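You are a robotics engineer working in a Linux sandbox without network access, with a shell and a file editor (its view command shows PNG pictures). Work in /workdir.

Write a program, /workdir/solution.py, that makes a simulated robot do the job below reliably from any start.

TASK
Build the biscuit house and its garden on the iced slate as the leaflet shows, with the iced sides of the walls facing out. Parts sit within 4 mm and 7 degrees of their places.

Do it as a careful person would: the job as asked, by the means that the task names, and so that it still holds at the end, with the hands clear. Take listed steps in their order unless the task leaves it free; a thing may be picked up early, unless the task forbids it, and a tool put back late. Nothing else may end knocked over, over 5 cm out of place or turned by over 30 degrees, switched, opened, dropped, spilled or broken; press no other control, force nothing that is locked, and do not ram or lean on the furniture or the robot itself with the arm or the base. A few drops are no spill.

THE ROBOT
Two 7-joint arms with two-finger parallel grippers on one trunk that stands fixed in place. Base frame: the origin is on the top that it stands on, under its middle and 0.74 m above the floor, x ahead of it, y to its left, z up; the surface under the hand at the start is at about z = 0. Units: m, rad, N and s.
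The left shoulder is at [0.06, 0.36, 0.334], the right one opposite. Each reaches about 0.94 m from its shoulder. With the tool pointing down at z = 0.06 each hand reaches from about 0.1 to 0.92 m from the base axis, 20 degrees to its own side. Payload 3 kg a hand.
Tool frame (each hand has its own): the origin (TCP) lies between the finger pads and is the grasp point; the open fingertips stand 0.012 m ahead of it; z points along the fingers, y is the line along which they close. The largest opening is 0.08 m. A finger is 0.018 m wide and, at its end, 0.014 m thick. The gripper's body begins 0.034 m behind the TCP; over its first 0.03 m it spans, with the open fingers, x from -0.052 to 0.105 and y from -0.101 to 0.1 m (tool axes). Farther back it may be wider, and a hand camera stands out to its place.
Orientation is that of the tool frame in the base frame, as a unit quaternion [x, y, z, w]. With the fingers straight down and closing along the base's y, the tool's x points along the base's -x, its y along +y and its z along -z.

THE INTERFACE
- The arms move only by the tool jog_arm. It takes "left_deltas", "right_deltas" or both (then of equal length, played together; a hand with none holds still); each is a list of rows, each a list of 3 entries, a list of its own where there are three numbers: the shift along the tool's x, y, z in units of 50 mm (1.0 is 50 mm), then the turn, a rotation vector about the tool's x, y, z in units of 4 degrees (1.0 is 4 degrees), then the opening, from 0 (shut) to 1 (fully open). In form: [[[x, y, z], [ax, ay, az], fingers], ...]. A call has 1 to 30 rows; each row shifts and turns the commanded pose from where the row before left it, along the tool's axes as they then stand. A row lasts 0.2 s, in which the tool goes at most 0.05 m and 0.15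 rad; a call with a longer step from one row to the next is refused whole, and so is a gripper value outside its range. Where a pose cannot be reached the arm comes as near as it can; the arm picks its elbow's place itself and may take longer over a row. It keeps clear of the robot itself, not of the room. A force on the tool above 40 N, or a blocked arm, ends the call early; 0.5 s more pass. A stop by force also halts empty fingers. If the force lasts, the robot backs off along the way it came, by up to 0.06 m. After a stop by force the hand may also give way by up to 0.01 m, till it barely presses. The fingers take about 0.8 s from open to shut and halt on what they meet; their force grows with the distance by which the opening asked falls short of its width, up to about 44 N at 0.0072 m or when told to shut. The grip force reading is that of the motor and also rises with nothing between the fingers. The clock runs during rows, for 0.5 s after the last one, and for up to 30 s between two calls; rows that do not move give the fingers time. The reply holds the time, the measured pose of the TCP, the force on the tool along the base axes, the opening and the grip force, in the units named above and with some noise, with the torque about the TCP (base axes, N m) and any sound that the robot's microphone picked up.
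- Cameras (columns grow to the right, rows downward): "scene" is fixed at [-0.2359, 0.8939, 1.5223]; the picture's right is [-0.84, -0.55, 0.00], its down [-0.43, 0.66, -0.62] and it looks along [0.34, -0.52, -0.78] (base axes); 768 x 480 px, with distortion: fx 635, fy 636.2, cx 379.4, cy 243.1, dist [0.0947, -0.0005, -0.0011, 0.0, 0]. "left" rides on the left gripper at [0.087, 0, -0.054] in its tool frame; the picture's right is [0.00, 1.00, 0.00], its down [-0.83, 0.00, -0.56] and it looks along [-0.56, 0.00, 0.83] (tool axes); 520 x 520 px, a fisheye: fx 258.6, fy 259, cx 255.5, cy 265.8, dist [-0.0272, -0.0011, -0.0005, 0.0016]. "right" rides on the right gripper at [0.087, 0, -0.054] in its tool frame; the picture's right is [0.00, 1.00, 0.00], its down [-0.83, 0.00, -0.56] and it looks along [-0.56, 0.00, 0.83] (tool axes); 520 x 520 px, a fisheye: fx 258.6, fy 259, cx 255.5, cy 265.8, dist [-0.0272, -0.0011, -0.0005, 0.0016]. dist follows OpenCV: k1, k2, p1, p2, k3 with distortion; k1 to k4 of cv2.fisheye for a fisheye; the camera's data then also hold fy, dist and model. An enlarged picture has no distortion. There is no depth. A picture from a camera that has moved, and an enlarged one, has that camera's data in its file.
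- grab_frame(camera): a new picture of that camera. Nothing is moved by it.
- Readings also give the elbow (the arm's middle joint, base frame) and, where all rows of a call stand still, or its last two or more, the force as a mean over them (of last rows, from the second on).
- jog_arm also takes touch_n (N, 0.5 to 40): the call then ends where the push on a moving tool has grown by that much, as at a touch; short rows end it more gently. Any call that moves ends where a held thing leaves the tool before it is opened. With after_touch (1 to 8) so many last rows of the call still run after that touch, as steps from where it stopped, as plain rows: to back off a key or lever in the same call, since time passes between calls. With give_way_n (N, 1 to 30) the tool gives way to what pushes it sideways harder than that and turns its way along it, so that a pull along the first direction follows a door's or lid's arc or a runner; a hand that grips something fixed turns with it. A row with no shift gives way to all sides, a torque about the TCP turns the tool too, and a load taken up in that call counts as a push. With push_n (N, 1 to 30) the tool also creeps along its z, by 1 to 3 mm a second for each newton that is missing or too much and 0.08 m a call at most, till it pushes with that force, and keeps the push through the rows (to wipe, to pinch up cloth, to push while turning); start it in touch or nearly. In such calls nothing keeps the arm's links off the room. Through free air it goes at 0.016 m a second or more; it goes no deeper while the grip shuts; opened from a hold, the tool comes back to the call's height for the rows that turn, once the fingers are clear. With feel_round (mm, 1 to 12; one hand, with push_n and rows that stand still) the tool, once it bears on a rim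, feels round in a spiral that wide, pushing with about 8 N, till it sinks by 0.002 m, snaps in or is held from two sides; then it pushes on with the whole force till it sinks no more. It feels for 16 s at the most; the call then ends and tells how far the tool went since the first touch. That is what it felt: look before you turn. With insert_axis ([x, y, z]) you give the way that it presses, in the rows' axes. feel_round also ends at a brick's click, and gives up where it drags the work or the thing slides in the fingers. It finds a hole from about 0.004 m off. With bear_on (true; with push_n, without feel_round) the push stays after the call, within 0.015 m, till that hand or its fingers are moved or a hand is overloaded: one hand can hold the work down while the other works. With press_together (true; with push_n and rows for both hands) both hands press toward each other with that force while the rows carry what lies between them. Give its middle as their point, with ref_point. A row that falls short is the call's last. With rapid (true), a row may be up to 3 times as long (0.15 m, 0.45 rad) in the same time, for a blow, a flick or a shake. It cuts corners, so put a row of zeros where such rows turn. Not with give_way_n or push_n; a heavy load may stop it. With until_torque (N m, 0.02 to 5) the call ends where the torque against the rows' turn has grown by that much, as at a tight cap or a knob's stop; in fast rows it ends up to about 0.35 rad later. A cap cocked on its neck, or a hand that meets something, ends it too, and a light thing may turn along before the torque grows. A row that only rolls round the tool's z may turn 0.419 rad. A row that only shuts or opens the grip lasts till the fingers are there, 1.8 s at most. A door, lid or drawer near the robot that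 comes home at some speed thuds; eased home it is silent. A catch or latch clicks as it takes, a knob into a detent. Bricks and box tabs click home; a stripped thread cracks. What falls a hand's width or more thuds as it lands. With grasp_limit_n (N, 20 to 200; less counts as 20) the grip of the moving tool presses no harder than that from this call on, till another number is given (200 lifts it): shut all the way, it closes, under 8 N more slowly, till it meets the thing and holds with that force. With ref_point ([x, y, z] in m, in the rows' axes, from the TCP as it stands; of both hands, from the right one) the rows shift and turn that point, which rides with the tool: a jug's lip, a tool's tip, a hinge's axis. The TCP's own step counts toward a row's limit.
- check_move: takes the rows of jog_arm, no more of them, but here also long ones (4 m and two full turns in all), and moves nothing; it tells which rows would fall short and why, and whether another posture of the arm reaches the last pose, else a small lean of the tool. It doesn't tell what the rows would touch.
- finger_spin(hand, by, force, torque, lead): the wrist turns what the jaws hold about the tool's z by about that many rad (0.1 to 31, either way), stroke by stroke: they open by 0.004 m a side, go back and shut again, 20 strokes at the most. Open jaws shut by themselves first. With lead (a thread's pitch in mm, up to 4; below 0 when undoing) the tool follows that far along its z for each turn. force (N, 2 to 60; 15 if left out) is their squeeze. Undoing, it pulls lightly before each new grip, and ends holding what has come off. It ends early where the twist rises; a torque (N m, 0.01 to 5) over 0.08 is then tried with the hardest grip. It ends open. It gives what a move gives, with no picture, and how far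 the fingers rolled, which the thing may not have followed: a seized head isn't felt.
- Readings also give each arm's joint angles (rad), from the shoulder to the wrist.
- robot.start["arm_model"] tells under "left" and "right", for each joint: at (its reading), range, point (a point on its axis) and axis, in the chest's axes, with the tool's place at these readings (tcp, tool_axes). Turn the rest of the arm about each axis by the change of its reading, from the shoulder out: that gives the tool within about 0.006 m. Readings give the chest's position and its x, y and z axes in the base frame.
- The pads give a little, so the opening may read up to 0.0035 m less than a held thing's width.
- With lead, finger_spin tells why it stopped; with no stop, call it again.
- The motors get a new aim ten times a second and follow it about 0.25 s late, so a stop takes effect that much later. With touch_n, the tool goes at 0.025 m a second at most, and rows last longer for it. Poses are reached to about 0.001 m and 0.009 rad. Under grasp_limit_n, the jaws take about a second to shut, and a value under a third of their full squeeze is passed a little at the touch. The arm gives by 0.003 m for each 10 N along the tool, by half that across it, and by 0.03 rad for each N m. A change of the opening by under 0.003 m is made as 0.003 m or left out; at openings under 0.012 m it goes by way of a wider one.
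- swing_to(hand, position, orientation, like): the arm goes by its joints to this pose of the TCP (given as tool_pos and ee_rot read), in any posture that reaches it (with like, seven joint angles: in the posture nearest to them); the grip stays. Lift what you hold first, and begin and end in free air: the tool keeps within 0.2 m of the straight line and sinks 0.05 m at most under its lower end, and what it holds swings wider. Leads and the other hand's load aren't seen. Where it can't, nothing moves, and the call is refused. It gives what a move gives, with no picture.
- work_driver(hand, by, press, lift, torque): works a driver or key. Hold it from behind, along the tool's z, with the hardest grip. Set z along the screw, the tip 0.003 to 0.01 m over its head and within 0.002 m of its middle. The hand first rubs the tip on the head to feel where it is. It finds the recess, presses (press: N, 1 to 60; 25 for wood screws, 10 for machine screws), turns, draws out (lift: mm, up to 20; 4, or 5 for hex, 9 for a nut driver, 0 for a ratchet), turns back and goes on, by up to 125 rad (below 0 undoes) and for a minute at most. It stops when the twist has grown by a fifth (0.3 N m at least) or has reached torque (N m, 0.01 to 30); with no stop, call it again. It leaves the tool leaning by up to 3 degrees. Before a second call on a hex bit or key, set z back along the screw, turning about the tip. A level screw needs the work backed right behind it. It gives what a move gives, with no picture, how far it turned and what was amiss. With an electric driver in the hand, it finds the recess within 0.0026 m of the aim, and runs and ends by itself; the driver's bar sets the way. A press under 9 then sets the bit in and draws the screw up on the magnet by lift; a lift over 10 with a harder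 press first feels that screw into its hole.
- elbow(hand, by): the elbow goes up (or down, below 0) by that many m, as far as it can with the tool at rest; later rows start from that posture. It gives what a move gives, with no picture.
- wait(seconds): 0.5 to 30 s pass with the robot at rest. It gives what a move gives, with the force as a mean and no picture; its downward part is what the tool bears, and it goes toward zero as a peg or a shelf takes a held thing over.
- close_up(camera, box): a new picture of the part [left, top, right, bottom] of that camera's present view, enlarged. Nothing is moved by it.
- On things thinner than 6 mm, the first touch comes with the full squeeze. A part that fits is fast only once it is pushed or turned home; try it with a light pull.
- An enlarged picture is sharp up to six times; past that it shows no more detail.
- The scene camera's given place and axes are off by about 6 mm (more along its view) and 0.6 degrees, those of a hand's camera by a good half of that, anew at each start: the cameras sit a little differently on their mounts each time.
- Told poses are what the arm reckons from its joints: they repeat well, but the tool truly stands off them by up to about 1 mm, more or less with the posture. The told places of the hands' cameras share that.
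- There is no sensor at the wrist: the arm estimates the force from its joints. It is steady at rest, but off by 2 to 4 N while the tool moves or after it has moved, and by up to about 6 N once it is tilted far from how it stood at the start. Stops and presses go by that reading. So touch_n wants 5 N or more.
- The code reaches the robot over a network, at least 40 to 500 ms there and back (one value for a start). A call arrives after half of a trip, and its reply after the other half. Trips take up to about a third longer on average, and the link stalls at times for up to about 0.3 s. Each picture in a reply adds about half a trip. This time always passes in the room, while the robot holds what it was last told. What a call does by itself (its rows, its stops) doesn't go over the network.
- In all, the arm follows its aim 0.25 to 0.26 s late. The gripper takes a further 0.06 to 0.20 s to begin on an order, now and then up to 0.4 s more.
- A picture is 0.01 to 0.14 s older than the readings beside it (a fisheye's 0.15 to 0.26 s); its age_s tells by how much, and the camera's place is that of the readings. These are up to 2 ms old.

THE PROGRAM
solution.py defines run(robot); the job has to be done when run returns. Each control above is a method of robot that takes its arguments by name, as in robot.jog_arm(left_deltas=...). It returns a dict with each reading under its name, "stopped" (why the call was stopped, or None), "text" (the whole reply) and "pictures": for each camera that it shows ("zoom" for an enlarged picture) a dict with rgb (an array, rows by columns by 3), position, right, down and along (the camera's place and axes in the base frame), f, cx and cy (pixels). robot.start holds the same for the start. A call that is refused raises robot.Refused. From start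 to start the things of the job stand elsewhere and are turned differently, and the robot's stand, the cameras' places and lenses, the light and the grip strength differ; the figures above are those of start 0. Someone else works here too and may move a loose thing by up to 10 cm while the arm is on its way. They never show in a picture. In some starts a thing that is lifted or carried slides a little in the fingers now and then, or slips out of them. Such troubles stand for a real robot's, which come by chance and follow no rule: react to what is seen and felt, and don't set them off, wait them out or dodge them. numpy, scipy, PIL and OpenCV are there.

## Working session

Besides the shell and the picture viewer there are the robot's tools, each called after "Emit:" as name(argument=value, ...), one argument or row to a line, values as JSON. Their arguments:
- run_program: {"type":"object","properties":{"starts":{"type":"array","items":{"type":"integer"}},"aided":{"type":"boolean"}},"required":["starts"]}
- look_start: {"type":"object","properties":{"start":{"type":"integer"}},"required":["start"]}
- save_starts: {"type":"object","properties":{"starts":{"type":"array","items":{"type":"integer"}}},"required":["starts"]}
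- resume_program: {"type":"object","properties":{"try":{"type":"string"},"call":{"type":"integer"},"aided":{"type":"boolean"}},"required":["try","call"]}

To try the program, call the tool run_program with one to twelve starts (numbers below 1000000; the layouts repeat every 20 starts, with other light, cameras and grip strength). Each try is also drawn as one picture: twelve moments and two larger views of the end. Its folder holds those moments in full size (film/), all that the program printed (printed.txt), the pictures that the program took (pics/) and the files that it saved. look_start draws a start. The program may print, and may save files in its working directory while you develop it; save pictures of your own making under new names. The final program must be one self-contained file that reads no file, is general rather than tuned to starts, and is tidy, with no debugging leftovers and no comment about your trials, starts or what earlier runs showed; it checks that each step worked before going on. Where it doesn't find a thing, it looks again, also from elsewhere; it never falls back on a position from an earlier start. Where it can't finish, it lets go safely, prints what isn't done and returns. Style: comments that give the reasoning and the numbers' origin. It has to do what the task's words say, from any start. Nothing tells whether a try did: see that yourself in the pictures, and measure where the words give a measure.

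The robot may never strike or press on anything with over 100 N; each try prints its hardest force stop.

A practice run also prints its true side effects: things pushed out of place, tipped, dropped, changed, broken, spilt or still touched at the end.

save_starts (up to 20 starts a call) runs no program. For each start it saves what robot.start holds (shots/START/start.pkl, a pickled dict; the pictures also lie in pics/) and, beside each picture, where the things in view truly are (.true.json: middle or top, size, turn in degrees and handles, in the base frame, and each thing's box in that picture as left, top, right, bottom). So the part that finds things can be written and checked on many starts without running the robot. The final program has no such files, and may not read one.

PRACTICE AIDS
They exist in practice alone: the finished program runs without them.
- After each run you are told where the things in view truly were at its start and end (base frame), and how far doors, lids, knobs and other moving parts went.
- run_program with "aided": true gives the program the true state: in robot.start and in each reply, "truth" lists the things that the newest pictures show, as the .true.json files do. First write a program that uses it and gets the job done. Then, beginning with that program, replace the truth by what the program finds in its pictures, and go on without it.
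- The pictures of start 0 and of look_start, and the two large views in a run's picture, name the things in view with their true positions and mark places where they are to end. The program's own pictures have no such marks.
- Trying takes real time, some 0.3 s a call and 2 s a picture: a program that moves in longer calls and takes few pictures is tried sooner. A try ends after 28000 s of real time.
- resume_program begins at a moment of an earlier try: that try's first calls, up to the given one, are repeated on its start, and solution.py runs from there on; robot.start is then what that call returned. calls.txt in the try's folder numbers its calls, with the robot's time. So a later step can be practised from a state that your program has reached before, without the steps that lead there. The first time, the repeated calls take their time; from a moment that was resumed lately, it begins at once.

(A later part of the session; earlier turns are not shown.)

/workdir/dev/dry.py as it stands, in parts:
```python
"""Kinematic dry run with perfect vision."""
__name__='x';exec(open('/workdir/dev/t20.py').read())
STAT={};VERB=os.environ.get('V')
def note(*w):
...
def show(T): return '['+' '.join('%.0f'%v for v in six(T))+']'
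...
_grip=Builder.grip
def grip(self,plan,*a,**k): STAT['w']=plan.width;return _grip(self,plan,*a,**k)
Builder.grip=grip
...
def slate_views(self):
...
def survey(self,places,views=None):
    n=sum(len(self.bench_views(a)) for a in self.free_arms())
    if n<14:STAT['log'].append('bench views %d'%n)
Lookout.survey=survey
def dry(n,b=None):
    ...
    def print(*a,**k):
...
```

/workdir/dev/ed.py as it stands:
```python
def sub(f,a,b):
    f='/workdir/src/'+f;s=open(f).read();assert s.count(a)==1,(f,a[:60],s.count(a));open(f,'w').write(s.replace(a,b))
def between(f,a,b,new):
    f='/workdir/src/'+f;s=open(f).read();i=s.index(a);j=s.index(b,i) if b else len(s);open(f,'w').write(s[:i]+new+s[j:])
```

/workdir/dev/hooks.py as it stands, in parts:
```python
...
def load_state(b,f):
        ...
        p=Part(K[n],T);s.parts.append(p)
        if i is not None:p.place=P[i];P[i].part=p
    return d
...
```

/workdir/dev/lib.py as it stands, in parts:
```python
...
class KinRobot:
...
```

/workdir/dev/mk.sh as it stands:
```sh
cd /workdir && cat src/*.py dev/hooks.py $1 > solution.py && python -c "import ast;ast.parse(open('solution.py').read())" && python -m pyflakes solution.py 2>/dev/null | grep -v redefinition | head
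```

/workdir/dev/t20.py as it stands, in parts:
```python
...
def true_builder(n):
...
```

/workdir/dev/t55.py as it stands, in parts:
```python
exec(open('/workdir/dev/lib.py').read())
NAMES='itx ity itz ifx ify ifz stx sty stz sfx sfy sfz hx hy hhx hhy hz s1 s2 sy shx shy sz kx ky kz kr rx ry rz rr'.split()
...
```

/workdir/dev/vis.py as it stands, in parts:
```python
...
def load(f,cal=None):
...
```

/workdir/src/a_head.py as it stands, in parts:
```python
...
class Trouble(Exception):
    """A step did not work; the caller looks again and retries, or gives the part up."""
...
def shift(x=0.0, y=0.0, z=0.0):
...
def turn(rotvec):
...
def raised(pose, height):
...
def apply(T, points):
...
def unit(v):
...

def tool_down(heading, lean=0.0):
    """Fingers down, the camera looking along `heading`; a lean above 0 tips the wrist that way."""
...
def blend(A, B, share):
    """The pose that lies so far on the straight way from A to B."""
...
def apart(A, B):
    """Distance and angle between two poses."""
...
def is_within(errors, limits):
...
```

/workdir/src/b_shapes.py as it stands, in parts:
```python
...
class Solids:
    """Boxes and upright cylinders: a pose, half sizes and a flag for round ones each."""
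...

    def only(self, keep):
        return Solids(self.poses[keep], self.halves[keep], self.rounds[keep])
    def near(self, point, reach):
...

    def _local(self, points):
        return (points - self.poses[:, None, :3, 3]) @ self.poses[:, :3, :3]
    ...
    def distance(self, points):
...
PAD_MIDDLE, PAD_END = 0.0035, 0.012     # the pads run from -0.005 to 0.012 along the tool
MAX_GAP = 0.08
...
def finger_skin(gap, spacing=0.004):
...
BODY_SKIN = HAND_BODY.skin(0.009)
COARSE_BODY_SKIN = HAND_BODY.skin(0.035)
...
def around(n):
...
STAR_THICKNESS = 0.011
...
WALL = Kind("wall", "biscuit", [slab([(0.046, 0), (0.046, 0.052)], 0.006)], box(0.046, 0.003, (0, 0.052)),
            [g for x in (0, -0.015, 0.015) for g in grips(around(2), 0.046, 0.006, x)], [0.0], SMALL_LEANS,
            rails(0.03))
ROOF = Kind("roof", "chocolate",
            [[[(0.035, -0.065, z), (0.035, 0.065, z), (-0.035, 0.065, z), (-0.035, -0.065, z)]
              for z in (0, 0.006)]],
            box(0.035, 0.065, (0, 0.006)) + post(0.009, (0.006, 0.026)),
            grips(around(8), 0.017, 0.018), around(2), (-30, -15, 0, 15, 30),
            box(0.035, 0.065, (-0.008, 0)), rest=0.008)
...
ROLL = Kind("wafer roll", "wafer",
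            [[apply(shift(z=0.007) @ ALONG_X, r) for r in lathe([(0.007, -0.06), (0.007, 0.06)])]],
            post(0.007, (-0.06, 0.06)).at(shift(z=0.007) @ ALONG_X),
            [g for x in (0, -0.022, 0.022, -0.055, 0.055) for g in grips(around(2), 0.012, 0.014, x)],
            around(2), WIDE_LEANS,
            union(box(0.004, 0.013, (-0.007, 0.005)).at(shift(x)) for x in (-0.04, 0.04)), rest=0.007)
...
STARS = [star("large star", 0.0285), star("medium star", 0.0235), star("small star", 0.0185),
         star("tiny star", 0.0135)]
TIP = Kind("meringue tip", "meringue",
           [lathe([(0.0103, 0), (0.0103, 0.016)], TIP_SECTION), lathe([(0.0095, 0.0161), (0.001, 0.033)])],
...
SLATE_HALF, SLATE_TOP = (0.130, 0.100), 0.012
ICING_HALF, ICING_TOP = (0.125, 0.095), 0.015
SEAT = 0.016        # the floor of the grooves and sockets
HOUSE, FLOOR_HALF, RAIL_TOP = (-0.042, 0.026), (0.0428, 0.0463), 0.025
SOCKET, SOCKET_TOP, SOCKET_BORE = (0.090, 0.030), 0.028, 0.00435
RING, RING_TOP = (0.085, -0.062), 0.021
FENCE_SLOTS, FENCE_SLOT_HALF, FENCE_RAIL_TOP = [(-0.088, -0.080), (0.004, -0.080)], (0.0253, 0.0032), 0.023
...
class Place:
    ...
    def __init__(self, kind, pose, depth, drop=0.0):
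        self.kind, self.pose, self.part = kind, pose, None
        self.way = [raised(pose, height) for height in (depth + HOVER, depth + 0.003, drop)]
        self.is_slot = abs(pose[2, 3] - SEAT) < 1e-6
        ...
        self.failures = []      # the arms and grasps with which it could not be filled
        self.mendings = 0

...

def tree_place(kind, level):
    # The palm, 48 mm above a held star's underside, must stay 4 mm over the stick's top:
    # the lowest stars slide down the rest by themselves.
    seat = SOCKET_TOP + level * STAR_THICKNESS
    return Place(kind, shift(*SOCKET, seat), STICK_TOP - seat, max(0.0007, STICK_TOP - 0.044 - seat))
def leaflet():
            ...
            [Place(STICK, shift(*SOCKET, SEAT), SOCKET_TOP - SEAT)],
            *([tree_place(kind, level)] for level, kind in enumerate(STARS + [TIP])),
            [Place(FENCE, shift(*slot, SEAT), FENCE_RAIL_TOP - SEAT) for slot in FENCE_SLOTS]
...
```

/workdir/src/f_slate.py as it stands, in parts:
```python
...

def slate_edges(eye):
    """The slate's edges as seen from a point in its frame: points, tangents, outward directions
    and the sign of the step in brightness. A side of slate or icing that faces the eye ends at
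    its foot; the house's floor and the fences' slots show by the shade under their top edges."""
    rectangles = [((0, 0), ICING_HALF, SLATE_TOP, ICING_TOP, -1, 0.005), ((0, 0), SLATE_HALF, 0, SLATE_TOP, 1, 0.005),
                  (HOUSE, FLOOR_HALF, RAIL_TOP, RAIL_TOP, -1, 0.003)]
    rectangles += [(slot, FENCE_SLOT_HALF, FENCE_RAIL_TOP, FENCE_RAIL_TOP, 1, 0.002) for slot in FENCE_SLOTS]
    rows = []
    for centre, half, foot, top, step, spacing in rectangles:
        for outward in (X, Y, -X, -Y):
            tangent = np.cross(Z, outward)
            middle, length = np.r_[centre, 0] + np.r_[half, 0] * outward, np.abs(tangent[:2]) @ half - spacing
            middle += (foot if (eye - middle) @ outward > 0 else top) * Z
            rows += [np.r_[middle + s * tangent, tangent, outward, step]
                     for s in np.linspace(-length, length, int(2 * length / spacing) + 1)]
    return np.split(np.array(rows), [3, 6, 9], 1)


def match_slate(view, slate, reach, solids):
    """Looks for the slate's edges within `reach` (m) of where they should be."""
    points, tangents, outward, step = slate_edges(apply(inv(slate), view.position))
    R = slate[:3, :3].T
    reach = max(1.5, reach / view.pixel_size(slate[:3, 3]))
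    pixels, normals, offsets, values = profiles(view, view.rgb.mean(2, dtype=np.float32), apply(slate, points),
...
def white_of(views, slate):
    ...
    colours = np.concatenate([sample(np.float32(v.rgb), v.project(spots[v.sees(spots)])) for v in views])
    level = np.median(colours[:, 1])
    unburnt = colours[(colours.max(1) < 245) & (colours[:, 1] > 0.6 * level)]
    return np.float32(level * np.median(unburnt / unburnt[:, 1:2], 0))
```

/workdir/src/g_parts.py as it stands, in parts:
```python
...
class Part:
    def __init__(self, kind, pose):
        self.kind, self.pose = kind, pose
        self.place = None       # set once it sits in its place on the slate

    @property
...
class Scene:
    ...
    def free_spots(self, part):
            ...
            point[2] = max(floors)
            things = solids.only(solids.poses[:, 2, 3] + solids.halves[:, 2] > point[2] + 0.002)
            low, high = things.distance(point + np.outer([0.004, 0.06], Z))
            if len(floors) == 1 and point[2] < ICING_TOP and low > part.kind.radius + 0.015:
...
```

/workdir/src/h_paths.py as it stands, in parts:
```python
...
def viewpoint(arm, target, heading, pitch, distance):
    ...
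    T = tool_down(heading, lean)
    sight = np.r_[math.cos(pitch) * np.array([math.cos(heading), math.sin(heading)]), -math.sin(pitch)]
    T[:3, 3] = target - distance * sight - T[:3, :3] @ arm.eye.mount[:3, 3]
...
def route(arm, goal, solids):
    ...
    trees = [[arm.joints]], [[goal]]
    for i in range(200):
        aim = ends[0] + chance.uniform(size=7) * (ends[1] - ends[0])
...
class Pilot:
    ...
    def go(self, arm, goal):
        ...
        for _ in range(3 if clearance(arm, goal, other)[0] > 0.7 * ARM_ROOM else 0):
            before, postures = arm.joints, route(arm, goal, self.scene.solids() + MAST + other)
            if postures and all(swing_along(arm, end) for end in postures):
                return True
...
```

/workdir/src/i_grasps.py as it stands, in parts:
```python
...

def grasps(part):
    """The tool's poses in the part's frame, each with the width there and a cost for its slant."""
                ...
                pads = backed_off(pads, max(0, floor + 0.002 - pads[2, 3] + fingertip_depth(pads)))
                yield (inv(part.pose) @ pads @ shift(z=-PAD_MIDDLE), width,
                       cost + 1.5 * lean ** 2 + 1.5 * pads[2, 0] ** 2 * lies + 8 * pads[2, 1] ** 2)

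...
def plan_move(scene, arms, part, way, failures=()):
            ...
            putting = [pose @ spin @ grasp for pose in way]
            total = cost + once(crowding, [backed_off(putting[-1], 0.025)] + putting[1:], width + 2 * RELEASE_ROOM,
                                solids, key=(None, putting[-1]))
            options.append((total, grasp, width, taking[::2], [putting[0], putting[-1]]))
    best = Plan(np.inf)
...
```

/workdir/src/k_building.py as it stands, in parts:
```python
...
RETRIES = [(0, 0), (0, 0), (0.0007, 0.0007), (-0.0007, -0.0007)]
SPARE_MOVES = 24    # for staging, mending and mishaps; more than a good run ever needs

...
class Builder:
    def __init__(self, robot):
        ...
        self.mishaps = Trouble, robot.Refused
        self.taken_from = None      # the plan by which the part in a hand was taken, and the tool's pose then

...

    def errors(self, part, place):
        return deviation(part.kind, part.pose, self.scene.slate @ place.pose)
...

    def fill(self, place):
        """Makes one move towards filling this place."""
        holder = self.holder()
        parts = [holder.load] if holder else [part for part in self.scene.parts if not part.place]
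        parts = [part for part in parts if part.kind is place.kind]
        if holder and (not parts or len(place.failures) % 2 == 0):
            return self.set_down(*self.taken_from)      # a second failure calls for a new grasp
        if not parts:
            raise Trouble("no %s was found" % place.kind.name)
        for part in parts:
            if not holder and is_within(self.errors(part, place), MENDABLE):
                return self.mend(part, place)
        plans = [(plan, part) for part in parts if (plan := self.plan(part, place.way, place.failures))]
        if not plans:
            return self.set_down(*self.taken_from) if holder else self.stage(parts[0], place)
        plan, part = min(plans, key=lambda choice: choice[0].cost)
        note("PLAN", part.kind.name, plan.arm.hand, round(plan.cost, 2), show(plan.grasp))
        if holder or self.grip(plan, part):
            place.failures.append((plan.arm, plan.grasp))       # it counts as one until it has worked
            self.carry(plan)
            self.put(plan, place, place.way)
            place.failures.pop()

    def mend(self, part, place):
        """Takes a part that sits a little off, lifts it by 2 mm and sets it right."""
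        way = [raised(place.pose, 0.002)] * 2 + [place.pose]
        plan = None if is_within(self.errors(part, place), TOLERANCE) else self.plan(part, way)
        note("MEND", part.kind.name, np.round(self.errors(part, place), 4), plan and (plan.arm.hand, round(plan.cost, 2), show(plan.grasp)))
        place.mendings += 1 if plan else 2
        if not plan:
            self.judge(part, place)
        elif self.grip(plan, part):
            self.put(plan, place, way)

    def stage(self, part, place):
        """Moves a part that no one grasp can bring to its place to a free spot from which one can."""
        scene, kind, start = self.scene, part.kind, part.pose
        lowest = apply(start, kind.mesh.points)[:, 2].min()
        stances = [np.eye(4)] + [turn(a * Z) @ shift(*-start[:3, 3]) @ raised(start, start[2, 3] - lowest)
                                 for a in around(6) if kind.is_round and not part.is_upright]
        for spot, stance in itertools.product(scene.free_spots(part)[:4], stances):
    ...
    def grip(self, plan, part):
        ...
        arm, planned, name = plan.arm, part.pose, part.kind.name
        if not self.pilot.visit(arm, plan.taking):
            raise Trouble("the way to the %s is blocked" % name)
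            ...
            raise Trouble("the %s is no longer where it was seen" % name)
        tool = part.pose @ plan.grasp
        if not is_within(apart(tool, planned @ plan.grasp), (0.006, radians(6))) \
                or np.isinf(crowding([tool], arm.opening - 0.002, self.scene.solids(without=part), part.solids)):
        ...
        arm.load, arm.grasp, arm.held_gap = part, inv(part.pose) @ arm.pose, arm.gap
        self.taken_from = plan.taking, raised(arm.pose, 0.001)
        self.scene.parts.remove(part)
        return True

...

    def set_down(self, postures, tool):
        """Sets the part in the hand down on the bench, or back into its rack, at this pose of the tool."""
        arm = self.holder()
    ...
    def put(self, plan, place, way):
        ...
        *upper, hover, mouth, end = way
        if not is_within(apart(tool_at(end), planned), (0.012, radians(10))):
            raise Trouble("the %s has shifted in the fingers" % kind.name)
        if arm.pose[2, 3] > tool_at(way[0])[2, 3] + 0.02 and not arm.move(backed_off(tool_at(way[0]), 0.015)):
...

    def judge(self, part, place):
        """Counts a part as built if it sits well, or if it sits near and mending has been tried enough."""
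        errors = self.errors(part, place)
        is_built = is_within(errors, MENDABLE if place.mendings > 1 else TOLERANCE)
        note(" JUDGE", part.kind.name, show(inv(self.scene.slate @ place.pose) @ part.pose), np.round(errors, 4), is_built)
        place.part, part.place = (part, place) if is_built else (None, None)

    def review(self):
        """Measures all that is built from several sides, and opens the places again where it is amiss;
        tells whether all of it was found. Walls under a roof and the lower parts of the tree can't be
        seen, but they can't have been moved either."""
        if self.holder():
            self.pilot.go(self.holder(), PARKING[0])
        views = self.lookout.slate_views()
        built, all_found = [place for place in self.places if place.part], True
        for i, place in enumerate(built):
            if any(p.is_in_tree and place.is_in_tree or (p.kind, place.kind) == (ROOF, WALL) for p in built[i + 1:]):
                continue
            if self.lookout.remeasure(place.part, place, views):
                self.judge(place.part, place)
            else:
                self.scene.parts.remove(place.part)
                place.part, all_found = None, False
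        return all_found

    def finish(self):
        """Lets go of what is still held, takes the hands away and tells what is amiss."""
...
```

```bash
cd /workdir; export OMP_NUM_THREADS=1; cat > dev/p1.py <<'E'
import sys;sys.path.insert(0,'/workdir/dev')
from ed import *
sub('b_shapes.py','ICING_HALF, ICING_TOP = (0.125, 0.095), 0.015','ICING_HALF, ICING_TOP = (0.1253, 0.0954), 0.015')
sub('b_shapes.py','(0.0428, 0.0463), 0.025','(0.0429, 0.0465), 0.025')
sub('b_shapes.py','SOCKET, SOCKET_TOP, SOCKET_BORE = (0.090, 0.030), 0.028, 0.00435\nRING, RING_TOP = (0.085, -0.062), 0.021',
 'SOCKET, SOCKET_TOP, SOCKET_BORE = (0.090, 0.030), 0.028, 0.0042\nRING, RING_TOP, RING_BORE = (0.085, -0.062), 0.021, 0.0142')
sub('b_shapes.py','''        self.kind, self.pose, self.part = kind, pose, None
''','''        self.kind, self.pose = kind, pose
        self.part, self.is_done = None, False       # what sits there, and whether it sits well enough
''')
between('f_slate.py','def slate_edges','def match_slate','''def slate_edges(eye):
    """The slate's edges as seen from a point in its frame: points, tangents, outward directions
    and the sign of the step in brightness. A side of slate or icing that faces the eye ends at
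    its foot; grooves and sockets show by the shade in them, which begins a little under their
    rounded rims. The heights come from one joint fit to pictures from all sides."""
    rectangles = [((0, 0), ICING_HALF, 0.0142, 0.0146, -1, 0.005), ((0, 0), SLATE_HALF, 0, SLATE_TOP, 1, 0.005),
                  (HOUSE, FLOOR_HALF, 0.0244, 0.0244, -1, 0.003)]
    rectangles += [(slot, FENCE_SLOT_HALF, 0.0219, 0.0219, 1, 0.003) for slot in FENCE_SLOTS]
    rows = []
    for centre, half, foot, top, step, spacing in rectangles:
        for outward in (X, Y, -X, -Y):
            tangent = np.cross(Z, outward)
            middle, length = np.r_[centre, 0] + np.r_[half, 0] * outward, np.abs(tangent[:2]) @ half - spacing
            middle += (foot if (eye - middle) @ outward > 0 else top) * Z
            rows += [np.r_[middle + s * tangent, tangent, outward, step]
                     for s in np.linspace(-length, length, int(2 * length / spacing) + 1)]
    for centre, radius, height in ((SOCKET, SOCKET_BORE, 0.0263), (RING, RING_BORE, 0.0202)):
        rows += [np.r_[np.r_[centre, height] + radius * outward, np.cross(Z, outward), outward, 1]
                 for outward in map(level, around(20))]
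    return np.split(np.array(rows), [3, 6, 9], 1)


''')
sub('a_head.py','def tool_down(','''def level(heading):
    return np.array([math.cos(heading), math.sin(heading), 0.0])


def tool_down(''')
sub('h_paths.py','sight = np.r_[math.cos(pitch) * np.array([math.cos(heading), math.sin(heading)]), -math.sin(pitch)]','sight = math.cos(pitch) * level(heading) - math.sin(pitch) * Z')
sub('f_slate.py','''    level = np.median(colours[:, 1])
    unburnt = colours[(colours.max(1) < 245) & (colours[:, 1] > 0.6 * level)]
    return np.float32(level * np''','''    green = np.median(colours[:, 1])
    unburnt = colours[(colours.max(1) < 245) & (colours[:, 1] > 0.6 * green)]
    return np.float32(green * np''')
sub('b_shapes.py','def tree_place(kind, level):','def tree_place(kind, tier):')
sub('b_shapes.py','SOCKET_TOP + level * STAR','SOCKET_TOP + tier * STAR')
sub('b_shapes.py','[tree_place(kind, level)] for level, kind','[tree_place(kind, tier)] for tier, kind')
sub('b_shapes.py','''    def _local(self''','''    def above(self, height):
        """The solids that reach higher than this."""
        return self.only(self.poses[:, 2, 3] + (np.abs(self.poses[:, 2, :3]) * self.halves).sum(1) > height)

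    def _local(self''')
sub('g_parts.py','''            things = solids.only(solids.poses[:, 2, 3] + solids.halves[:, 2] > point[2] + 0.002)
            low, high = things.distance(point + np.outer([0.004, 0.06], Z))''','''            low, high = solids.above(point[2] + 0.002).distance(point + np.outer([0.004, 0.06], Z))''')
sub('g_parts.py',"self.place = None       # set once it sits in its place on the slate","self.place = None       # set once it sits at its place on the slate")
open('/workdir/src/i_grasps.py','a').write('''

def plan_drag(scene, arms, part):
    """For a star that lies where no hand fits round it: a plan to draw it into the open with one
    fingertip on its top, and the shift. The open hand slants so that the rest of it stays clear."""
    solids, fixed = (scene.solids(without=part) + scene.columns).near(part.middle, 0.35), scene.solids() + MAST
    floor, tip = scene.floor(part.middle), finger_skin(MAX_GAP)
    ways = []
    for step in [length * level(heading) for heading in around(24) for length in (0.06, 0.11)]:
        line = part.middle + np.outer(np.linspace(0, 1, 12), step)
        gaps = solids.above(floor + 0.002).distance(line)
        if gaps.min() >= min(gaps[0], part.kind.radius) and {scene.floor(point) for point in line} == {floor}:
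            ways.append((min(0.14, solids.above(0.06).distance(line[-1] + 0.06 * Z)) + 0.3 * gaps[-1], tuple(step)))
    slants = [tool_down(heading, lean) @ turn(tilt * X) for heading in around(36) for lean in np.radians([30, 50])
              for tilt in np.radians([-40, -30, -20, -10, 10, 20, 30, 40])]
    for _, step in sorted(ways, reverse=True)[:6]:
        # Pressed ahead of its middle, the star trails behind the fingertip instead of swerving.
        spot = part.middle + 0.4 * part.kind.radius * unit(np.array(step)) + STAR_THICKNESS / 2 * Z
        best = Plan(np.inf)
        for slant in slants:
            corners = apply(slant, tip)
            tool = shift(*spot - corners[corners[:, 2].argmin()]) @ slant
            tools = [raised(tool, APPROACH), tool, shift(*step) @ tool]
            if solids.distance(apply(tool, COARSE_BODY_SKIN)).min() > 0.003:
                cost = crowding(tools + [blend(*tools[1:], 0.5)], MAX_GAP, solids) + (1 + slant[2, 2])
                for arm in arms if cost < best.cost else []:
                    extra, postures = column(arm, tools, fixed)
                    if cost + extra < best.cost:
                        best = Plan(cost + extra, arm, inv(part.pose) @ tool, taking=postures)
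        if best.arm:
            return best, np.array(step)
    return None, None
''')
between('k_building.py','        self.taken_from = None','    def errors','''        self.taken_from = None      # for the part in a hand: the arm's postures, its pose and the grasp then
        self.must_review = self.must_survey = False

    def holder(self):
        return next((arm for arm in self.arms if arm.load), None)

    def prepare(self):
        self.lookout.survey(self.places, [view for arm in self.arms for view in self.lookout.calibrate(arm)])

    def build(self):
        """Fills the places in their order. What is built is measured again after a step of several
        parts and before any mending; after a mishap the other parts are looked for anew, too."""
        for _ in range(len(self.places) + SPARE_MOVES):
            try:
                if self.must_review:
                    self.review()
                empty = [place for place in self.places if not place.part]
                if self.must_survey and empty and not self.holder():
                    self.lookout.survey(empty)
                    self.must_survey = False
                place = next((place for place in self.places if not place.is_done), None)
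                if not place:
                    return
                self.fill(place)
                step = next(step for step in self.steps if place in step)
                self.must_review = place.part and (not place.is_done or len(step) > 1 and place is step[-1])
            except self.mishaps as mishap:
                print("Looking again: %s." % mishap)
                note("TROUBLE", mishap)
                self.must_review = self.must_survey = True

''')
between('k_building.py','    def fill(','    def grip(','''    def fill(self, place):
        """Makes one move towards filling this place."""
        holder = self.holder()
        parts = [holder.load] if holder else [part for part in self.scene.parts if not part.place]
        parts = [part for part in parts if part.kind is place.kind]
        if holder and (place.part or not parts or len(place.failures) % 2 == 0):
            return self.put_back()      # a second failure calls for a new grasp
        if place.part:
            return self.mend(place.part, place)
        if not parts:
            raise Trouble("no %s was found" % place.kind.name)
        for part in parts:
            if not holder and is_within(self.errors(part, place), MENDABLE):
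                return self.judge(part, place)
        plans = [(plan, part) for part in parts if (plan := self.plan(part, place.way, place.failures))]
        plan, part = min(plans, key=lambda choice: choice[0].cost, default=(None, parts[0]))
        if not holder and (not plan or plan.cost > AWKWARD) and self.ease(part, place, plan):
            return
        if not plan:
            if not holder:
                raise Trouble("no grasp suits the %s" % place.kind.name)
            return self.put_back()
        note("PLAN", part.kind.name, plan.arm.hand, round(plan.cost, 2), show(plan.grasp))
        if holder or self.grip(plan, part):
            place.failures.append((plan.arm, plan.grasp))       # it counts as one until it has worked
            self.carry(plan)
            self.put(plan, place, place.way)
            place.failures.pop()

    def mend(self, part, place):
        """Takes a part that sits a little off, lifts it by 2 mm and sets it right."""
        way = [raised(place.pose, 0.002)] * 2 + [place.pose]
        plan = self.plan(part, way)
        note("MEND", part.kind.name, np.round(self.errors(part, place), 4), plan and (plan.arm.hand, round(plan.cost, 2), show(plan.grasp)))
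        place.mendings += 1 if plan else 2
        if not plan:
            self.judge(part, place)
        elif self.grip(plan, part):
            self.put(plan, place, way)

    def ease(self, part, place, awkward_plan):
        """Prepares a part that no grasp brings to its place, or only an awkward one: it is set down
        elsewhere, a neighbour is taken out of the way, or it is drawn into the open. Tells whether
        one of these was tried."""
        scene = self.scene

        def is_easier():
            plan = self.plan(part, place.way)
            return plan and (not awkward_plan or plan.cost < awkward_plan.cost - 1)

        if not awkward_plan and self.stage(part, is_easier):
            return True
        for neighbour in [p for p in scene.parts if p.kind.is_loose and not p.place and p is not part]:
            if norm(neighbour.middle - part.middle) < 0.15 + part.kind.radius:
                scene.parts.remove(neighbour)
                is_in_the_way = is_easier()
                scene.parts.append(neighbour)
                if is_in_the_way and self.stage(neighbour, is_easier):
                    return True
        place.drags += 1
        return part.kind in STARS and place.drags <= (1 if awkward_plan else 6) and self.drag(part)

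    def stage(self, part, is_helpful):
        """Moves a part to a free spot, upright or as it lies, if there is one where that helps."""
        scene, kind, start = self.scene, part.kind, part.pose
        lowest = apply(start, kind.mesh.points)[:, 2].min()
        stances = [np.eye(4)] * (kind.is_loose or kind in (ROOF, ROLL))
        stances += [turn(a * Z) @ shift(*-start[:3, 3]) @ raised(start, start[2, 3] - lowest)
                    for a in around(6) if kind.is_round and not part.is_upright]
        for spot, stance in itertools.product(scene.free_spots(part)[:4], stances):
            stop = shift(*spot) @ stance
            plan = self.plan(part, [inv(scene.slate) @ raised(stop, height) for height in (0.015, 0.006, 0.001)])
            scene.lay(part, stop)
            helps, part.pose = plan and plan.cost < AWKWARD and is_helpful(), start
            if helps:
                note("STAGE", kind.name, plan.arm.hand, round(plan.cost, 2), spot, show(plan.grasp))
                if self.grip(plan, part):
                    self.lift(plan.arm)
                    self.set_down(plan.putting, plan.arm.kinematics.forward(plan.putting[-1])[0][0])
                return True
        return False

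    def drag(self, part):
        """Draws a star into the open with one fingertip; tells whether there was a way to try that."""
        plan, step = plan_drag(self.scene, self.arms, part)
        if not plan:
            return False
        note("DRAG", part.kind.name, plan.arm.hand, round(plan.cost, 2), step.round(3), show(part.pose @ plan.grasp))
        arm = plan.arm
        arm.open_wide()
        self.approach(plan, part, raised(part.pose @ plan.grasp, APPROACH))
        tool = part.pose @ plan.grasp
        arm.move(raised(tool, 0.008), pace=SLOW, guard=GUARD)
        arm.move(raised(tool, -0.004), pace=CREEP, guard=GUARD)
        note(" touch", show(inv(shift(*tool[:3, 3])) @ shift(*arm.pose[:3, 3])))
        pressed = raised(arm.pose, -0.0012)     # about 5 N, by the arm's give
        arm.move(pressed, shift(*step) @ pressed, pace=SLOW, guard=3 * GUARD)
        part.pose = shift(*arm.pose[:2, 3] - pressed[:2, 3]) @ part.pose
        arm.move(raised(arm.pose, APPROACH))
        self.must_survey = True
        return True

    def approach(self, plan, part, tool):
        """Brings the hand to this pose over the part, and measures the part from there."""
        if not self.pilot.visit(plan.arm, plan.taking):
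            raise Trouble("the way to the %s is blocked" % part.kind.name)
        if plan.width:
            plan.arm.opening = min(plan.width + 2 * FINGER_ROOM, MAX_GAP)
        plan.arm.move(tool)
        if not self.lookout.confirm(plan.arm, part):
            raise Trouble("the %s is no longer where it was seen" % part.kind.name)

''')
between('k_building.py','        if not self.pilot.visit(arm, plan.taking):','        tool = part.pose @ plan.grasp\n        if not is_within','        self.approach(plan, part, backed_off(part.pose @ plan.grasp, APPROACH))\n')
sub('k_building.py','''        self.taken_from = plan.taking, raised(arm.pose, 0.001)
        self.scene.parts.remove(part)
''','''        self.taken_from = plan.taking, part.pose, arm.grasp
        self.scene.parts.remove(part)
        if part.place:
            part.place.part = part.place = None
'''.replace('part.place.part = part.place = None','part.place.part, part.place = None, None'))
sub('k_building.py','''    def set_down(self, postures, tool):
        """Sets the part in the hand down on the bench, or back into its rack, at this pose of the tool."""''','''    def put_back(self):
        """Returns the part in the hand to where it was taken. The hand finds its old pose more exactly
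        than a picture tells the grasp, so that only counts where the part has clearly slid."""
        postures, pose, grasp = self.taken_from
        if not is_within(apart(grasp, self.holder().grasp), (0.004, radians(4))):
            grasp = self.holder().grasp
        self.set_down(postures, raised(pose @ grasp, 0.001))

    def set_down(self, postures, tool):
        """Sets the part in the hand down on the bench, or into its rack, at this pose of the tool."""''')
sub('k_building.py','''                self.set_down(*self.taken_from)
            for arm''','''                self.put_back()
            for arm''')
sub('k_building.py','''        if not is_within(apart(tool_at(end), planned), (0.012, radians(10))):
''','''        if not is_within(apart(tool_at(end), planned), (0.025, radians(20))) \\
                or np.isinf(crowding([backed_off(tool_at(end), 0.002)], arm.gap + 0.002, scene.solids())):
''')
between('k_building.py','    def judge(','    def finish(','''    def judge(self, part, place):
        """Counts a place as done if its part sits well, or if it sits near and mending has been tried enough."""
        errors = self.errors(part, place)
        place.part, part.place = (part, place) if is_within(errors, MENDABLE) else (None, None)
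        place.is_done = is_within(errors, MENDABLE if place.mendings > 1 else TOLERANCE)
        note(" JUDGE", part.kind.name, show(inv(self.scene.slate @ place.pose) @ part.pose), np.round(errors, 4), place.is_done)

    def review(self):
        """Measures all that is built from several sides, and opens the places again where it is amiss.
        Walls under a roof and the lower parts of the tree can't be seen, but they can't have been
        moved either."""
        if self.holder():
            self.pilot.go(self.holder(), PARKING[0])
        views = self.lookout.slate_views()
        built = [place for place in self.places if place.part]
        for i, place in enumerate(built):
            if any(p.is_in_tree and place.is_in_tree or (p.kind, place.kind) == (ROOF, WALL) for p in built[i + 1:]):
                continue
            if self.lookout.remeasure(place.part, place, views):
                self.judge(place.part, place)
            else:
                self.scene.parts.remove(place.part)
                place.part, place.is_done, self.must_survey = None, False, True
        self.must_review = False

''')
sub('k_building.py','SPARE_MOVES = 24 ','AWKWARD = 4.5       # the cost of a plan with several clearances near their least\nSPARE_MOVES = 24 ')
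sub('b_shapes.py','self.mendings = 0','self.mendings = self.drags = 0')
E
python dev/p1.py; python - <<'E'
s=open('/workdir/dev/hooks.py').read()
s=s.replace("p.place=P[i];P[i].part=p","p.place=P[i];P[i].part=p;P[i].is_done=True");open('/workdir/dev/hooks.py','w').write(s)
s=open('/workdir/dev/lib.py').read()
s=s.replace("p.place=P[i];P[i].part=p","p.place=P[i];P[i].part=p;P[i].is_done=True");open('/workdir/dev/lib.py','w').write(s)
s=open('/workdir/dev/dry.py').read()
s=s.replace("    if n<14:STAT","    if n<14 and not places:STAT");open('/workdir/dev/dry.py','w').write(s)
E
(timeout 560 python dev/dry.py 6 7 14 > /tmp/d1.txt 2>&1 &  timeout 560 python dev/dry.py 13 8 11 > /tmp/d2.txt 2>&1; wait); cat /tmp/d1.txt /tmp/d2.txt
```

```text
6 done 16 swings 136 len 161 zmax 0.51 cpu 137 | STAGE snowman left 0.81 (np.float64(0.29000000000000004), np.float64(0.28000000000000064), np.float64(0.01)) [1 2 41 76 -132 20]; no route left; no route left; no route left; unwatched fence
7 done 16 swings 144 len 187 zmax 0.55 cpu 132 | !jog unreachable right[218 -30 240 -78 136 18]; wafer roll left 2.8; DRAG medium star right 1.78 [0.058 0.016 0.   ] [218 -399 55 65 -116 -19]; medium star right 7.4; !jog unreachable right[295 -411 187 102 138 -9]; !jog unreachable right[295 -411 187 102 138 -9]
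14 done 16 swings 164 len 217 zmax 0.51 cpu 159 | !jog unreachable right[203 -15 193 -78 136 18]; !jog unreachable right[248 -137 240 -102 121 24]; no route left; no route left; no route left; unwatched roof; wafer roll left 4.1; DRAG medium star right 3.13 [0.058 0.016 0.   ] [184 -380 47 32 -116 -16]; DRAG medium star right 1.02 [0.11 0.   0.  ] [225 -375 49 50 -131 -18]; STAGE meringue tip right 2.43 (np.float64(0.29000000000000004), np.float64(0.2600000000000006), np.float64(0.01)) [1 0 15 -0 -170 -0]; medium star left 2.9; tiny star left 2.5
13 done 16 swings 133 len 157 zmax 0.54 cpu 113 | STAGE snowman left 0.69 (np.float64(0.29000000000000004), np.float64(0.28000000000000064), np.float64(0.01)) [1 -2 41 -76 -132 -20]; tiny star left 2.9; no route right
8 done 16 swings 129 len 171 zmax 0.52 cpu 116 | DRAG medium star right 4.75 [0.058 0.016 0.   ] [196 -404 43 48 -114 0]; medium star right 7.4; !jog unreachable right[270 -432 187 102 138 -9]; !jog unreachable right[270 -432 187 102 138 -9]
11 done 12 swings 150 len 215 zmax 0.51 cpu 94 | wafer roll right 3.2; DRAG large star right 0.66 [ 0.052 -0.03   0.   ] [261 -314 52 -6 -147 22]; DRAG tiny star right 0.68 [0.052 0.03  0.   ] [241 -504 49 71 -119 -9]; tiny star right 3.9; TROUBLE no grasp suits the meringue tip; TROUBLE no grasp suits the meringue tip; TROUBLE no grasp suits the meringue tip
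```

```bash
cd /workdir; export OMP_NUM_THREADS=1; cat > dev/t57.py <<'E'
import os;os.environ['LIB']='1';exec(open('/workdir/dev/dry.py').read())
_route=route;CASES=[]
def route(arm,goal,solids):
    r=_route(arm,goal,solids)
    if r is None:
        t,s=arm.kinematics.forward([arm.joints,goal]);CASES.append((arm.hand,arm.joints,goal,arm.other.joints,solids.__dict__))
        print('NOROUTE',arm.hand,arm.joints.round(1),goal.round(1),t[:,:3,3].round(2).tolist(),'other',arm.other.joints.round(1),arm.other.pose[:3,3].round(2),flush=True)
        pickle.dump(CASES,open('/tmp/cases_%s.pkl'%sys.argv[1],'wb'))
    return r
for n in sys.argv[1:]:dry(int(n))
E
(timeout 560 python dev/t57.py 6 3 > /tmp/d1.txt 2>&1 &  timeout 560 python dev/t57.py 14 4 > /tmp/d2.txt 2>&1; wait); cat /tmp/d1.txt /tmp/d2.txt | cut -c1-330
```

```text
NOROUTE left [-1.7  0.2  0.   1.5  0.   1.4  0. ] [ 0.3 -0.  -0.2  2.6  0.4  0.9 -2.7] [[-0.02, 0.99, 0.46], [0.41, 0.28, 0.14]] other [ 0.7  0.1  0.6  2.2 -0.6  0.8 -1.4] [0.25 0.16 0.24]
NOROUTE left [-1.7  0.2  0.   1.5  0.   1.4  0. ] [ 0.4 -0.2 -0.6  2.7  0.2  0.9 -2.5] [[-0.02, 0.99, 0.46], [0.39, 0.39, 0.17]] other [ 0.7  0.1  0.6  2.2 -0.6  0.8 -1.4] [0.25 0.16 0.24]
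NOROUTE left [-1.7  0.2  0.   1.5  0.   1.4  0. ] [ 0.1 -0.2 -0.2  2.9  0.5  0.8 -2.5] [[-0.02, 0.99, 0.46], [0.35, 0.33, 0.14]] other [ 0.7  0.1  0.6  2.2 -0.6  0.8 -1.4] [0.25 0.16 0.24]
6 done 16 swings 136 len 161 zmax 0.51 cpu 166 | STAGE snowman left 0.81 (np.float64(0.29000000000000004), np.float64(0.28000000000000064), np.float64(0.01)) [1 2 41 76 -132 20]; no route left; no route left; no route left; unwatched fence
3 done 16 swings 124 len 159 zmax 0.51 cpu 111 | tiny star right 2.6; no route left
NOROUTE left [-1.7  0.2  0.   1.5  0.   1.4  0. ] [ 0.9 -0.2 -0.4  2.1 -0.1  1.3 -2.5] [[-0.02, 0.99, 0.46], [0.48, 0.11, 0.43]] other [ 0.3  0.2  1.1  2.2 -0.7  1.2  1.2] [0.24 0.12 0.24]
NOROUTE left [-1.7  0.2  0.   1.5  0.   1.4  0. ] [ 1.1  0.1 -0.6  1.9  0.1  1.3 -2.7] [[-0.02, 0.99, 0.46], [0.55, 0.11, 0.37]] other [ 0.3  0.2  1.1  2.2 -0.7  1.2  1.2] [0.24 0.12 0.24]
NOROUTE left [-1.7  0.2  0.   1.5  0.   1.4  0. ] [ 1.9 -0.4 -1.3  2.2 -0.3  1.2 -2.4] [[-0.02, 0.99, 0.46], [0.47, 0.11, 0.3]] other [ 0.3  0.2  1.1  2.2 -0.7  1.2  1.2] [0.24 0.12 0.24]
14 done 16 swings 164 len 217 zmax 0.51 cpu 174 | !jog unreachable right[203 -15 193 -78 136 18]; !jog unreachable right[248 -137 240 -102 121 24]; no route left; no route left; no route left; unwatched roof; wafer roll left 4.1; DRAG medium star right 3.13 [0.058 0.016 0.   ] [184 -380 47 32 -116 -16]; DRAG medium star right 1.
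NOROUTE left [-1.7  0.2  0.   1.5  0.   1.4  0. ] [ 0.7 -0.2 -0.1  2.1 -0.   1.3 -2.6] [[-0.02, 0.99, 0.46], [0.48, 0.1, 0.43]] other [ 0.6  0.2  0.7  2.1 -0.5  1.2  1.3] [0.25 0.11 0.24]
NOROUTE left [-1.7  0.2  0.   1.5  0.   1.4  0. ] [ 0.2  0.3  0.7  1.6 -0.2  1.4 -2.9] [[-0.02, 0.99, 0.46], [0.49, -0.08, 0.37]] other [ 0.6  0.2  0.7  2.1 -0.5  1.2  1.3] [0.25 0.11 0.24]
4 done 16 swings 125 len 168 zmax 0.48 cpu 130 | !jog unreachable right[214 -31 240 -78 136 18]; no route left; no route left; unwatched roof; wafer roll left 2.5
```

```bash
cd /workdir; export OMP_NUM_THREADS=1; cat > dev/t58.py <<'E'
exec(open('/workdir/dev/lib.py').read())
b=Builder(KinRobot(6));A={a.hand:a for a in b.arms}
for f in('6','14'):
  for h,q,g,oq,sd in pickle.load(open('/tmp/cases_%s.pkl'%f,'rb'))[::3]:
    a=A[h];a.joints=q;a.other.joints=oq;S=Solids();S.__dict__.update(sd);L=np.linspace(q,g,12);t,s=a.kinematics.forward(L)
    print(f,'clear',clearance(a,L,S).round(2),'other',clearance(a,L,a.other.bodies()).round(2),'z',t[:,2,3].round(2))
    print('  per sphere at mid',(S.distance(s[7,MOVING_LINKS])-RADII[MOVING_LINKS]).round(2))
E
python dev/t58.py
```

```text
6 clear [0.06 0.05 0.04 0.03 0.03 0.02 0.03 0.03 0.04 0.05 0.06 0.07] other [0.06 0.05 0.04 0.03 0.03 0.02 0.03 0.03 0.04 0.05 0.06 0.07] z [0.46 0.42 0.39 0.36 0.33 0.3  0.27 0.24 0.21 0.19 0.16 0.14]
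  per sphere at mid [0.16 0.03 0.09 0.11 0.13 0.23 0.16 0.25 0.27 0.3  0.28 0.3  0.24 0.26 0.22 0.19]
14 clear [0.07 0.05 0.04 0.03 0.03 0.03 0.03 0.04 0.05 0.06 0.08 0.07] other [0.07 0.05 0.04 0.03 0.03 0.03 0.03 0.04 0.05 0.06 0.08 0.07] z [0.46 0.46 0.46 0.46 0.46 0.45 0.45 0.45 0.45 0.44 0.43 0.43]
  per sphere at mid [0.16 0.04 0.08 0.09 0.12 0.21 0.14 0.23 0.25 0.31 0.27 0.4  0.31 0.35 0.38 0.31]
14 clear [0.07 0.06 0.05 0.04 0.03 0.02 0.02 0.03 0.04 0.05 0.07 0.07] other [0.07 0.06 0.05 0.04 0.03 0.02 0.02 0.03 0.04 0.05 0.07 0.07] z [0.46 0.46 0.46 0.45 0.45 0.45 0.45 0.44 0.44 0.44 0.43 0.43]
  per sphere at mid [0.16 0.03 0.08 0.09 0.11 0.2  0.13 0.22 0.23 0.29 0.26 0.38 0.31 0.35 0.37 0.31]
```

```bash
cd /workdir; export OMP_NUM_THREADS=1; cat > dev/p2.py <<'E'
import sys;sys.path.insert(0,'/workdir/dev')
from ed import *
sub('b_shapes.py','''    def only(self, keep):''','''    def grown(self, by):
        return Solids(self.poses, self.halves + by, self.rounds)

    def only(self, keep):''')
sub('h_paths.py','''            before, postures = arm.joints, route(arm, goal, self.scene.solids() + MAST + other)
''','''            # The shoulder's housing may have to turn close by the other hand.
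            before, fixed = arm.joints, self.scene.solids() + MAST
            postures = route(arm, goal, fixed + other) or route(arm, goal, fixed + other.grown(-0.012))
''')
sub('h_paths.py','for i in range(200):','for i in range(150):')
sub('i_grasps.py','''for heading in around(24) for length in (0.06, 0.11)]''','''for heading in around(24) for length in (0.05, 0.10, 0.15)]''')
sub('i_grasps.py','''            ways.append((min(0.14, solids.above(0.06).distance(line[-1] + 0.06 * Z)) + 0.3 * gaps[-1], tuple(step)))
''','''            ways.append((openness(line[-1]) + 0.3 * min(gaps[-1], 0.05) - 0.1 * norm(step), tuple(step)))
''')
sub('i_grasps.py','''    ways = []
''','''    ways = []

    def openness(point):
        """Beyond 0.22 from the arms' columns and 0.11 from other tall things, a hand is free."""
        point = point + 0.06 * Z
        return min(0.22, scene.columns.distance(point)) + min(0.11, fixed.above(0.06).distance(point))

''')
sub('i_grasps.py','''    for _, step in sorted(ways, reverse=True)[:6]:''','''    for _, step in sorted((way for way in ways if way[0] > openness(part.middle) + 0.02), reverse=True)[:12]:''')
sub('k_building.py','place.drags <= (1 if awkward_plan else 6)','place.drags <= (3 if awkward_plan else 6)')
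E
python dev/p2.py; cat > dev/t59.py <<'E'
import os;os.environ['LIB']='1';__name__='x';exec(open('/workdir/dev/t51.py').read())
b=true_builder(11);sc=b.scene
for pl in b.places:
    p=[p for p in sc.parts if p.kind is pl.kind and not p.place][0]
    if pl.kind is TIP:break
    p.pose=sc.slate@pl.pose;p.place=pl
sc.lay(p,p.pose);print(six(p.pose),p.middle,sc.boards[1][:3,3])
S=sc.solids(without=p)+sc.columns;F=sc.solids()+MAST
for G,w,c in grasps(p):
    T=p.pose@G;tk=[backed_off(T,d) for d in(APPROACH,.025,0)];cr=crowding(tk[1:],w+2*FINGER_ROOM,S,p.solids)
    if abs(T[2,1])<.01 and T[0,1]>0:print(T[:3,2].round(2),T[:3,3],'c%.1f crowd %.1f'%(c,cr),'fing %.4f body %.4f'%(S.distance(apply(T,finger_skin(.03))).min(),(S+p.solids).distance(apply(T,BODY_SKIN)).min()),[round(column(a,tk[::2],F)[0],1) for a in b.arms])
E
python dev/t59.py
```

```text
[ 438.36 -502.94   10.3    91.8   -51.35   91.8 ] [ 0.447  -0.517   0.0103] [ 0.36 -0.35  0.  ]
[ 0.18 -0.29 -0.94] [ 0.4432 -0.5109  0.0164] c5.7 crowd 1.4 fing 0.0020 body 0.0072 [inf, np.float64(0.3)]
[ 0.09 -0.15 -0.98] [ 0.4435 -0.5114  0.0154] c4.6 crowd 1.5 fing 0.0020 body 0.0064 [inf, np.float64(0.1)]
[ 0. -0. -1.] [ 0.4439 -0.5119  0.014 ] c3.7 crowd inf fing 0.0020 body -0.0027 [inf, np.float64(0.0)]
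[-0.09  0.15 -0.98] [ 0.4442 -0.5124  0.0154] c3.0 crowd inf fing 0.0020 body -0.0153 [inf, np.float64(0.4)]
[-0.18  0.29 -0.94] [ 0.4445 -0.5129  0.0164] c2.4 crowd inf fing 0.0020 body -0.0247 [inf, np.float64(1.7)]
[-0.26  0.43 -0.87] [ 0.4448 -0.5134  0.0169] c2.0 crowd inf fing 0.0020 body -0.0340 [inf, inf]
[-0.34  0.55 -0.77] [ 0.445  -0.5138  0.017 ] c1.8 crowd inf fing 0.0020 body -0.0450 [inf, inf]
[-0.4   0.65 -0.64] [ 0.4453 -0.5142  0.0166] c1.6 crowd inf fing 0.0020 body -0.0526 [inf, inf]
[-0.45  0.74 -0.5 ] [ 0.4454 -0.5145  0.0158] c1.5 crowd inf fing 0.0020 body -0.0543 [inf, inf]
```

```bash
cd /workdir; export OMP_NUM_THREADS=1; cat > dev/p2.py <<'E'
import sys;sys.path.insert(0,'/workdir/dev')
from ed import *
sub('i_grasps.py','''                yield (inv(part.pose) @ pads @ shift(z=-PAD_MIDDLE), width,
                       cost + 1.5 * lean ** 2 + 1.5 * pads[2, 0] ** 2 * lies + 8 * pads[2, 1] ** 2)''','''                yield inv(part.pose) @ pads @ shift(z=-PAD_MIDDLE), width, cost + slant_cost(pads)''')
sub('i_grasps.py','''def grasps(part):''','''def slant_cost(tool):
    return 0.75 * math.acos(np.clip(-tool[2, 2], -1, 1)) ** 2 + 0.5 * tool[2, 1] ** 2


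def grasps(part):''')
sub('i_grasps.py','''            total = cost + once(crowding, [backed_off(putting[-1], 0.025)] + putting[1:], width + 2 * RELEASE_ROOM,
                                solids, key=(None, putting[-1]))
''','''            total = cost + slant_cost(putting[-1]) + once(crowding, [backed_off(putting[-1], 0.025)] + putting[1:],
                                                          width + 2 * RELEASE_ROOM, solids, key=(None, putting[-1]))
''')
sub('i_grasps.py','''solids) + (1 + slant[2, 2])''','''solids) + slant_cost(tool)''')
sub('k_building.py','''round(plan.cost, 2), spot, show''','''round(plan.cost, 2), np.round(spot, 3), show''')
E
python dev/p2.py; (timeout 570 python dev/dry.py 7 14 0 5 > /tmp/d1.txt 2>&1 &  timeout 570 python dev/dry.py 8 11 2 9 > /tmp/d2.txt 2>&1; wait); cat /tmp/d1.txt /tmp/d2.txt
```

```text
7 done 16 swings 143 len 195 zmax 0.54 cpu 116 | !jog unreachable right[218 -30 240 -78 136 18]; wafer roll left 2.8; DRAG medium star right 2.25 [0.15 0.   0.  ] [219 -401 55 65 -116 -19]; medium star right 3.3
14 done 16 swings 145 len 188 zmax 0.51 cpu 86 | !jog unreachable right[203 -15 193 -78 136 18]; !jog unreachable right[248 -137 240 -102 121 24]; !jog unreachable right[231 97 240 70 142 24]; wafer roll left 4.1; DRAG medium star right 4.34 [0.15 0.   0.  ] [184 -382 47 32 -116 -16]; STAGE medium star left 4.37 [ 0.29 -0.16  0.01] [1 -1 16 -146 84 26]; no route right; tiny star left 2.5
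0 done 11 swings 133 len 179 zmax 0.56 cpu 78 | wafer roll right 3.6; no route right; DRAG tiny star right 2.42 [0.097 0.026 0.   ] [189 -505 55 65 -116 -19]; STAGE meringue tip right 1.94 [ 0.27 -0.32  0.01] [2 0 17 -0 -150 -0]; tiny star right 3.1; !jog unreachable right[307 -505 77 95 133 -17]; !jog unreachable right[307 -505 84 95 133 -17]; !jog unreachable right[307 -505 89 95 133 -17]; !near right 0.467 own 0.009; !jog unreachable right[307 -505 89 95 133 -17]; !near right 0.467 own 0.009; !jog unreachable right[307 -505 89 95 133 -17]; !near right 0.467 own 0.009; !jog unreachable right[307 -505 89 95 133 -17]; !near right 0.467 own 0.009; TROUBLE the hand met something on its way to the tiny star; !jog unreachable right[307 -505 2
5 done 16 swings 125 len 168 zmax 0.53 cpu 107 | wafer roll left 3.5; large star left 2.9; DRAG tiny star right 1.97 [0.097 0.026 0.   ] [208 -507 55 75 -109 -14]; no route left; tiny star right 3.5
8 done 16 swings 131 len 174 zmax 0.56 cpu 110 | DRAG medium star right 5.41 [0.15 0.   0.  ] [197 -406 43 48 -114 0]; STAGE meringue tip right 1.38 [ 0.29 -0.16  0.01] [1 0 16 31 -157 6]; medium star right 3.9
11 done 16 swings 152 len 203 zmax 0.51 cpu 124 | wafer roll right 3.2; DRAG large star right 0.79 [ 0.043 -0.025  0.   ] [274 -317 45 17 -149 17]; DRAG tiny star right 1.27 [0.097 0.026 0.   ] [246 -488 35 48 -141 1]; STAGE meringue tip right 2.78 [0.43 0.06 0.  ] [-5 0 10 -0 80 -0]; meringue tip right 3.5; no route left; no route left; no route left; no route left; unwatched meringue tip
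2 done 16 swings 130 len 177 zmax 0.52 cpu 73 | wafer roll right 3.4; DRAG tiny star right 1.15 [0.145 0.039 0.   ] [225 -507 49 71 -119 -9]; tiny star right 3.2
9 done 16 swings 138 len 187 zmax 0.51 cpu 90 | DRAG tiny star right 2.27 [0.087 0.05  0.   ] [238 -416 55 75 -109 -14]; tiny star left 2.6
```

```bash
cd /workdir; sh dev/mk.sh; wc -l solution.py
```

```text
2397 solution.py
```

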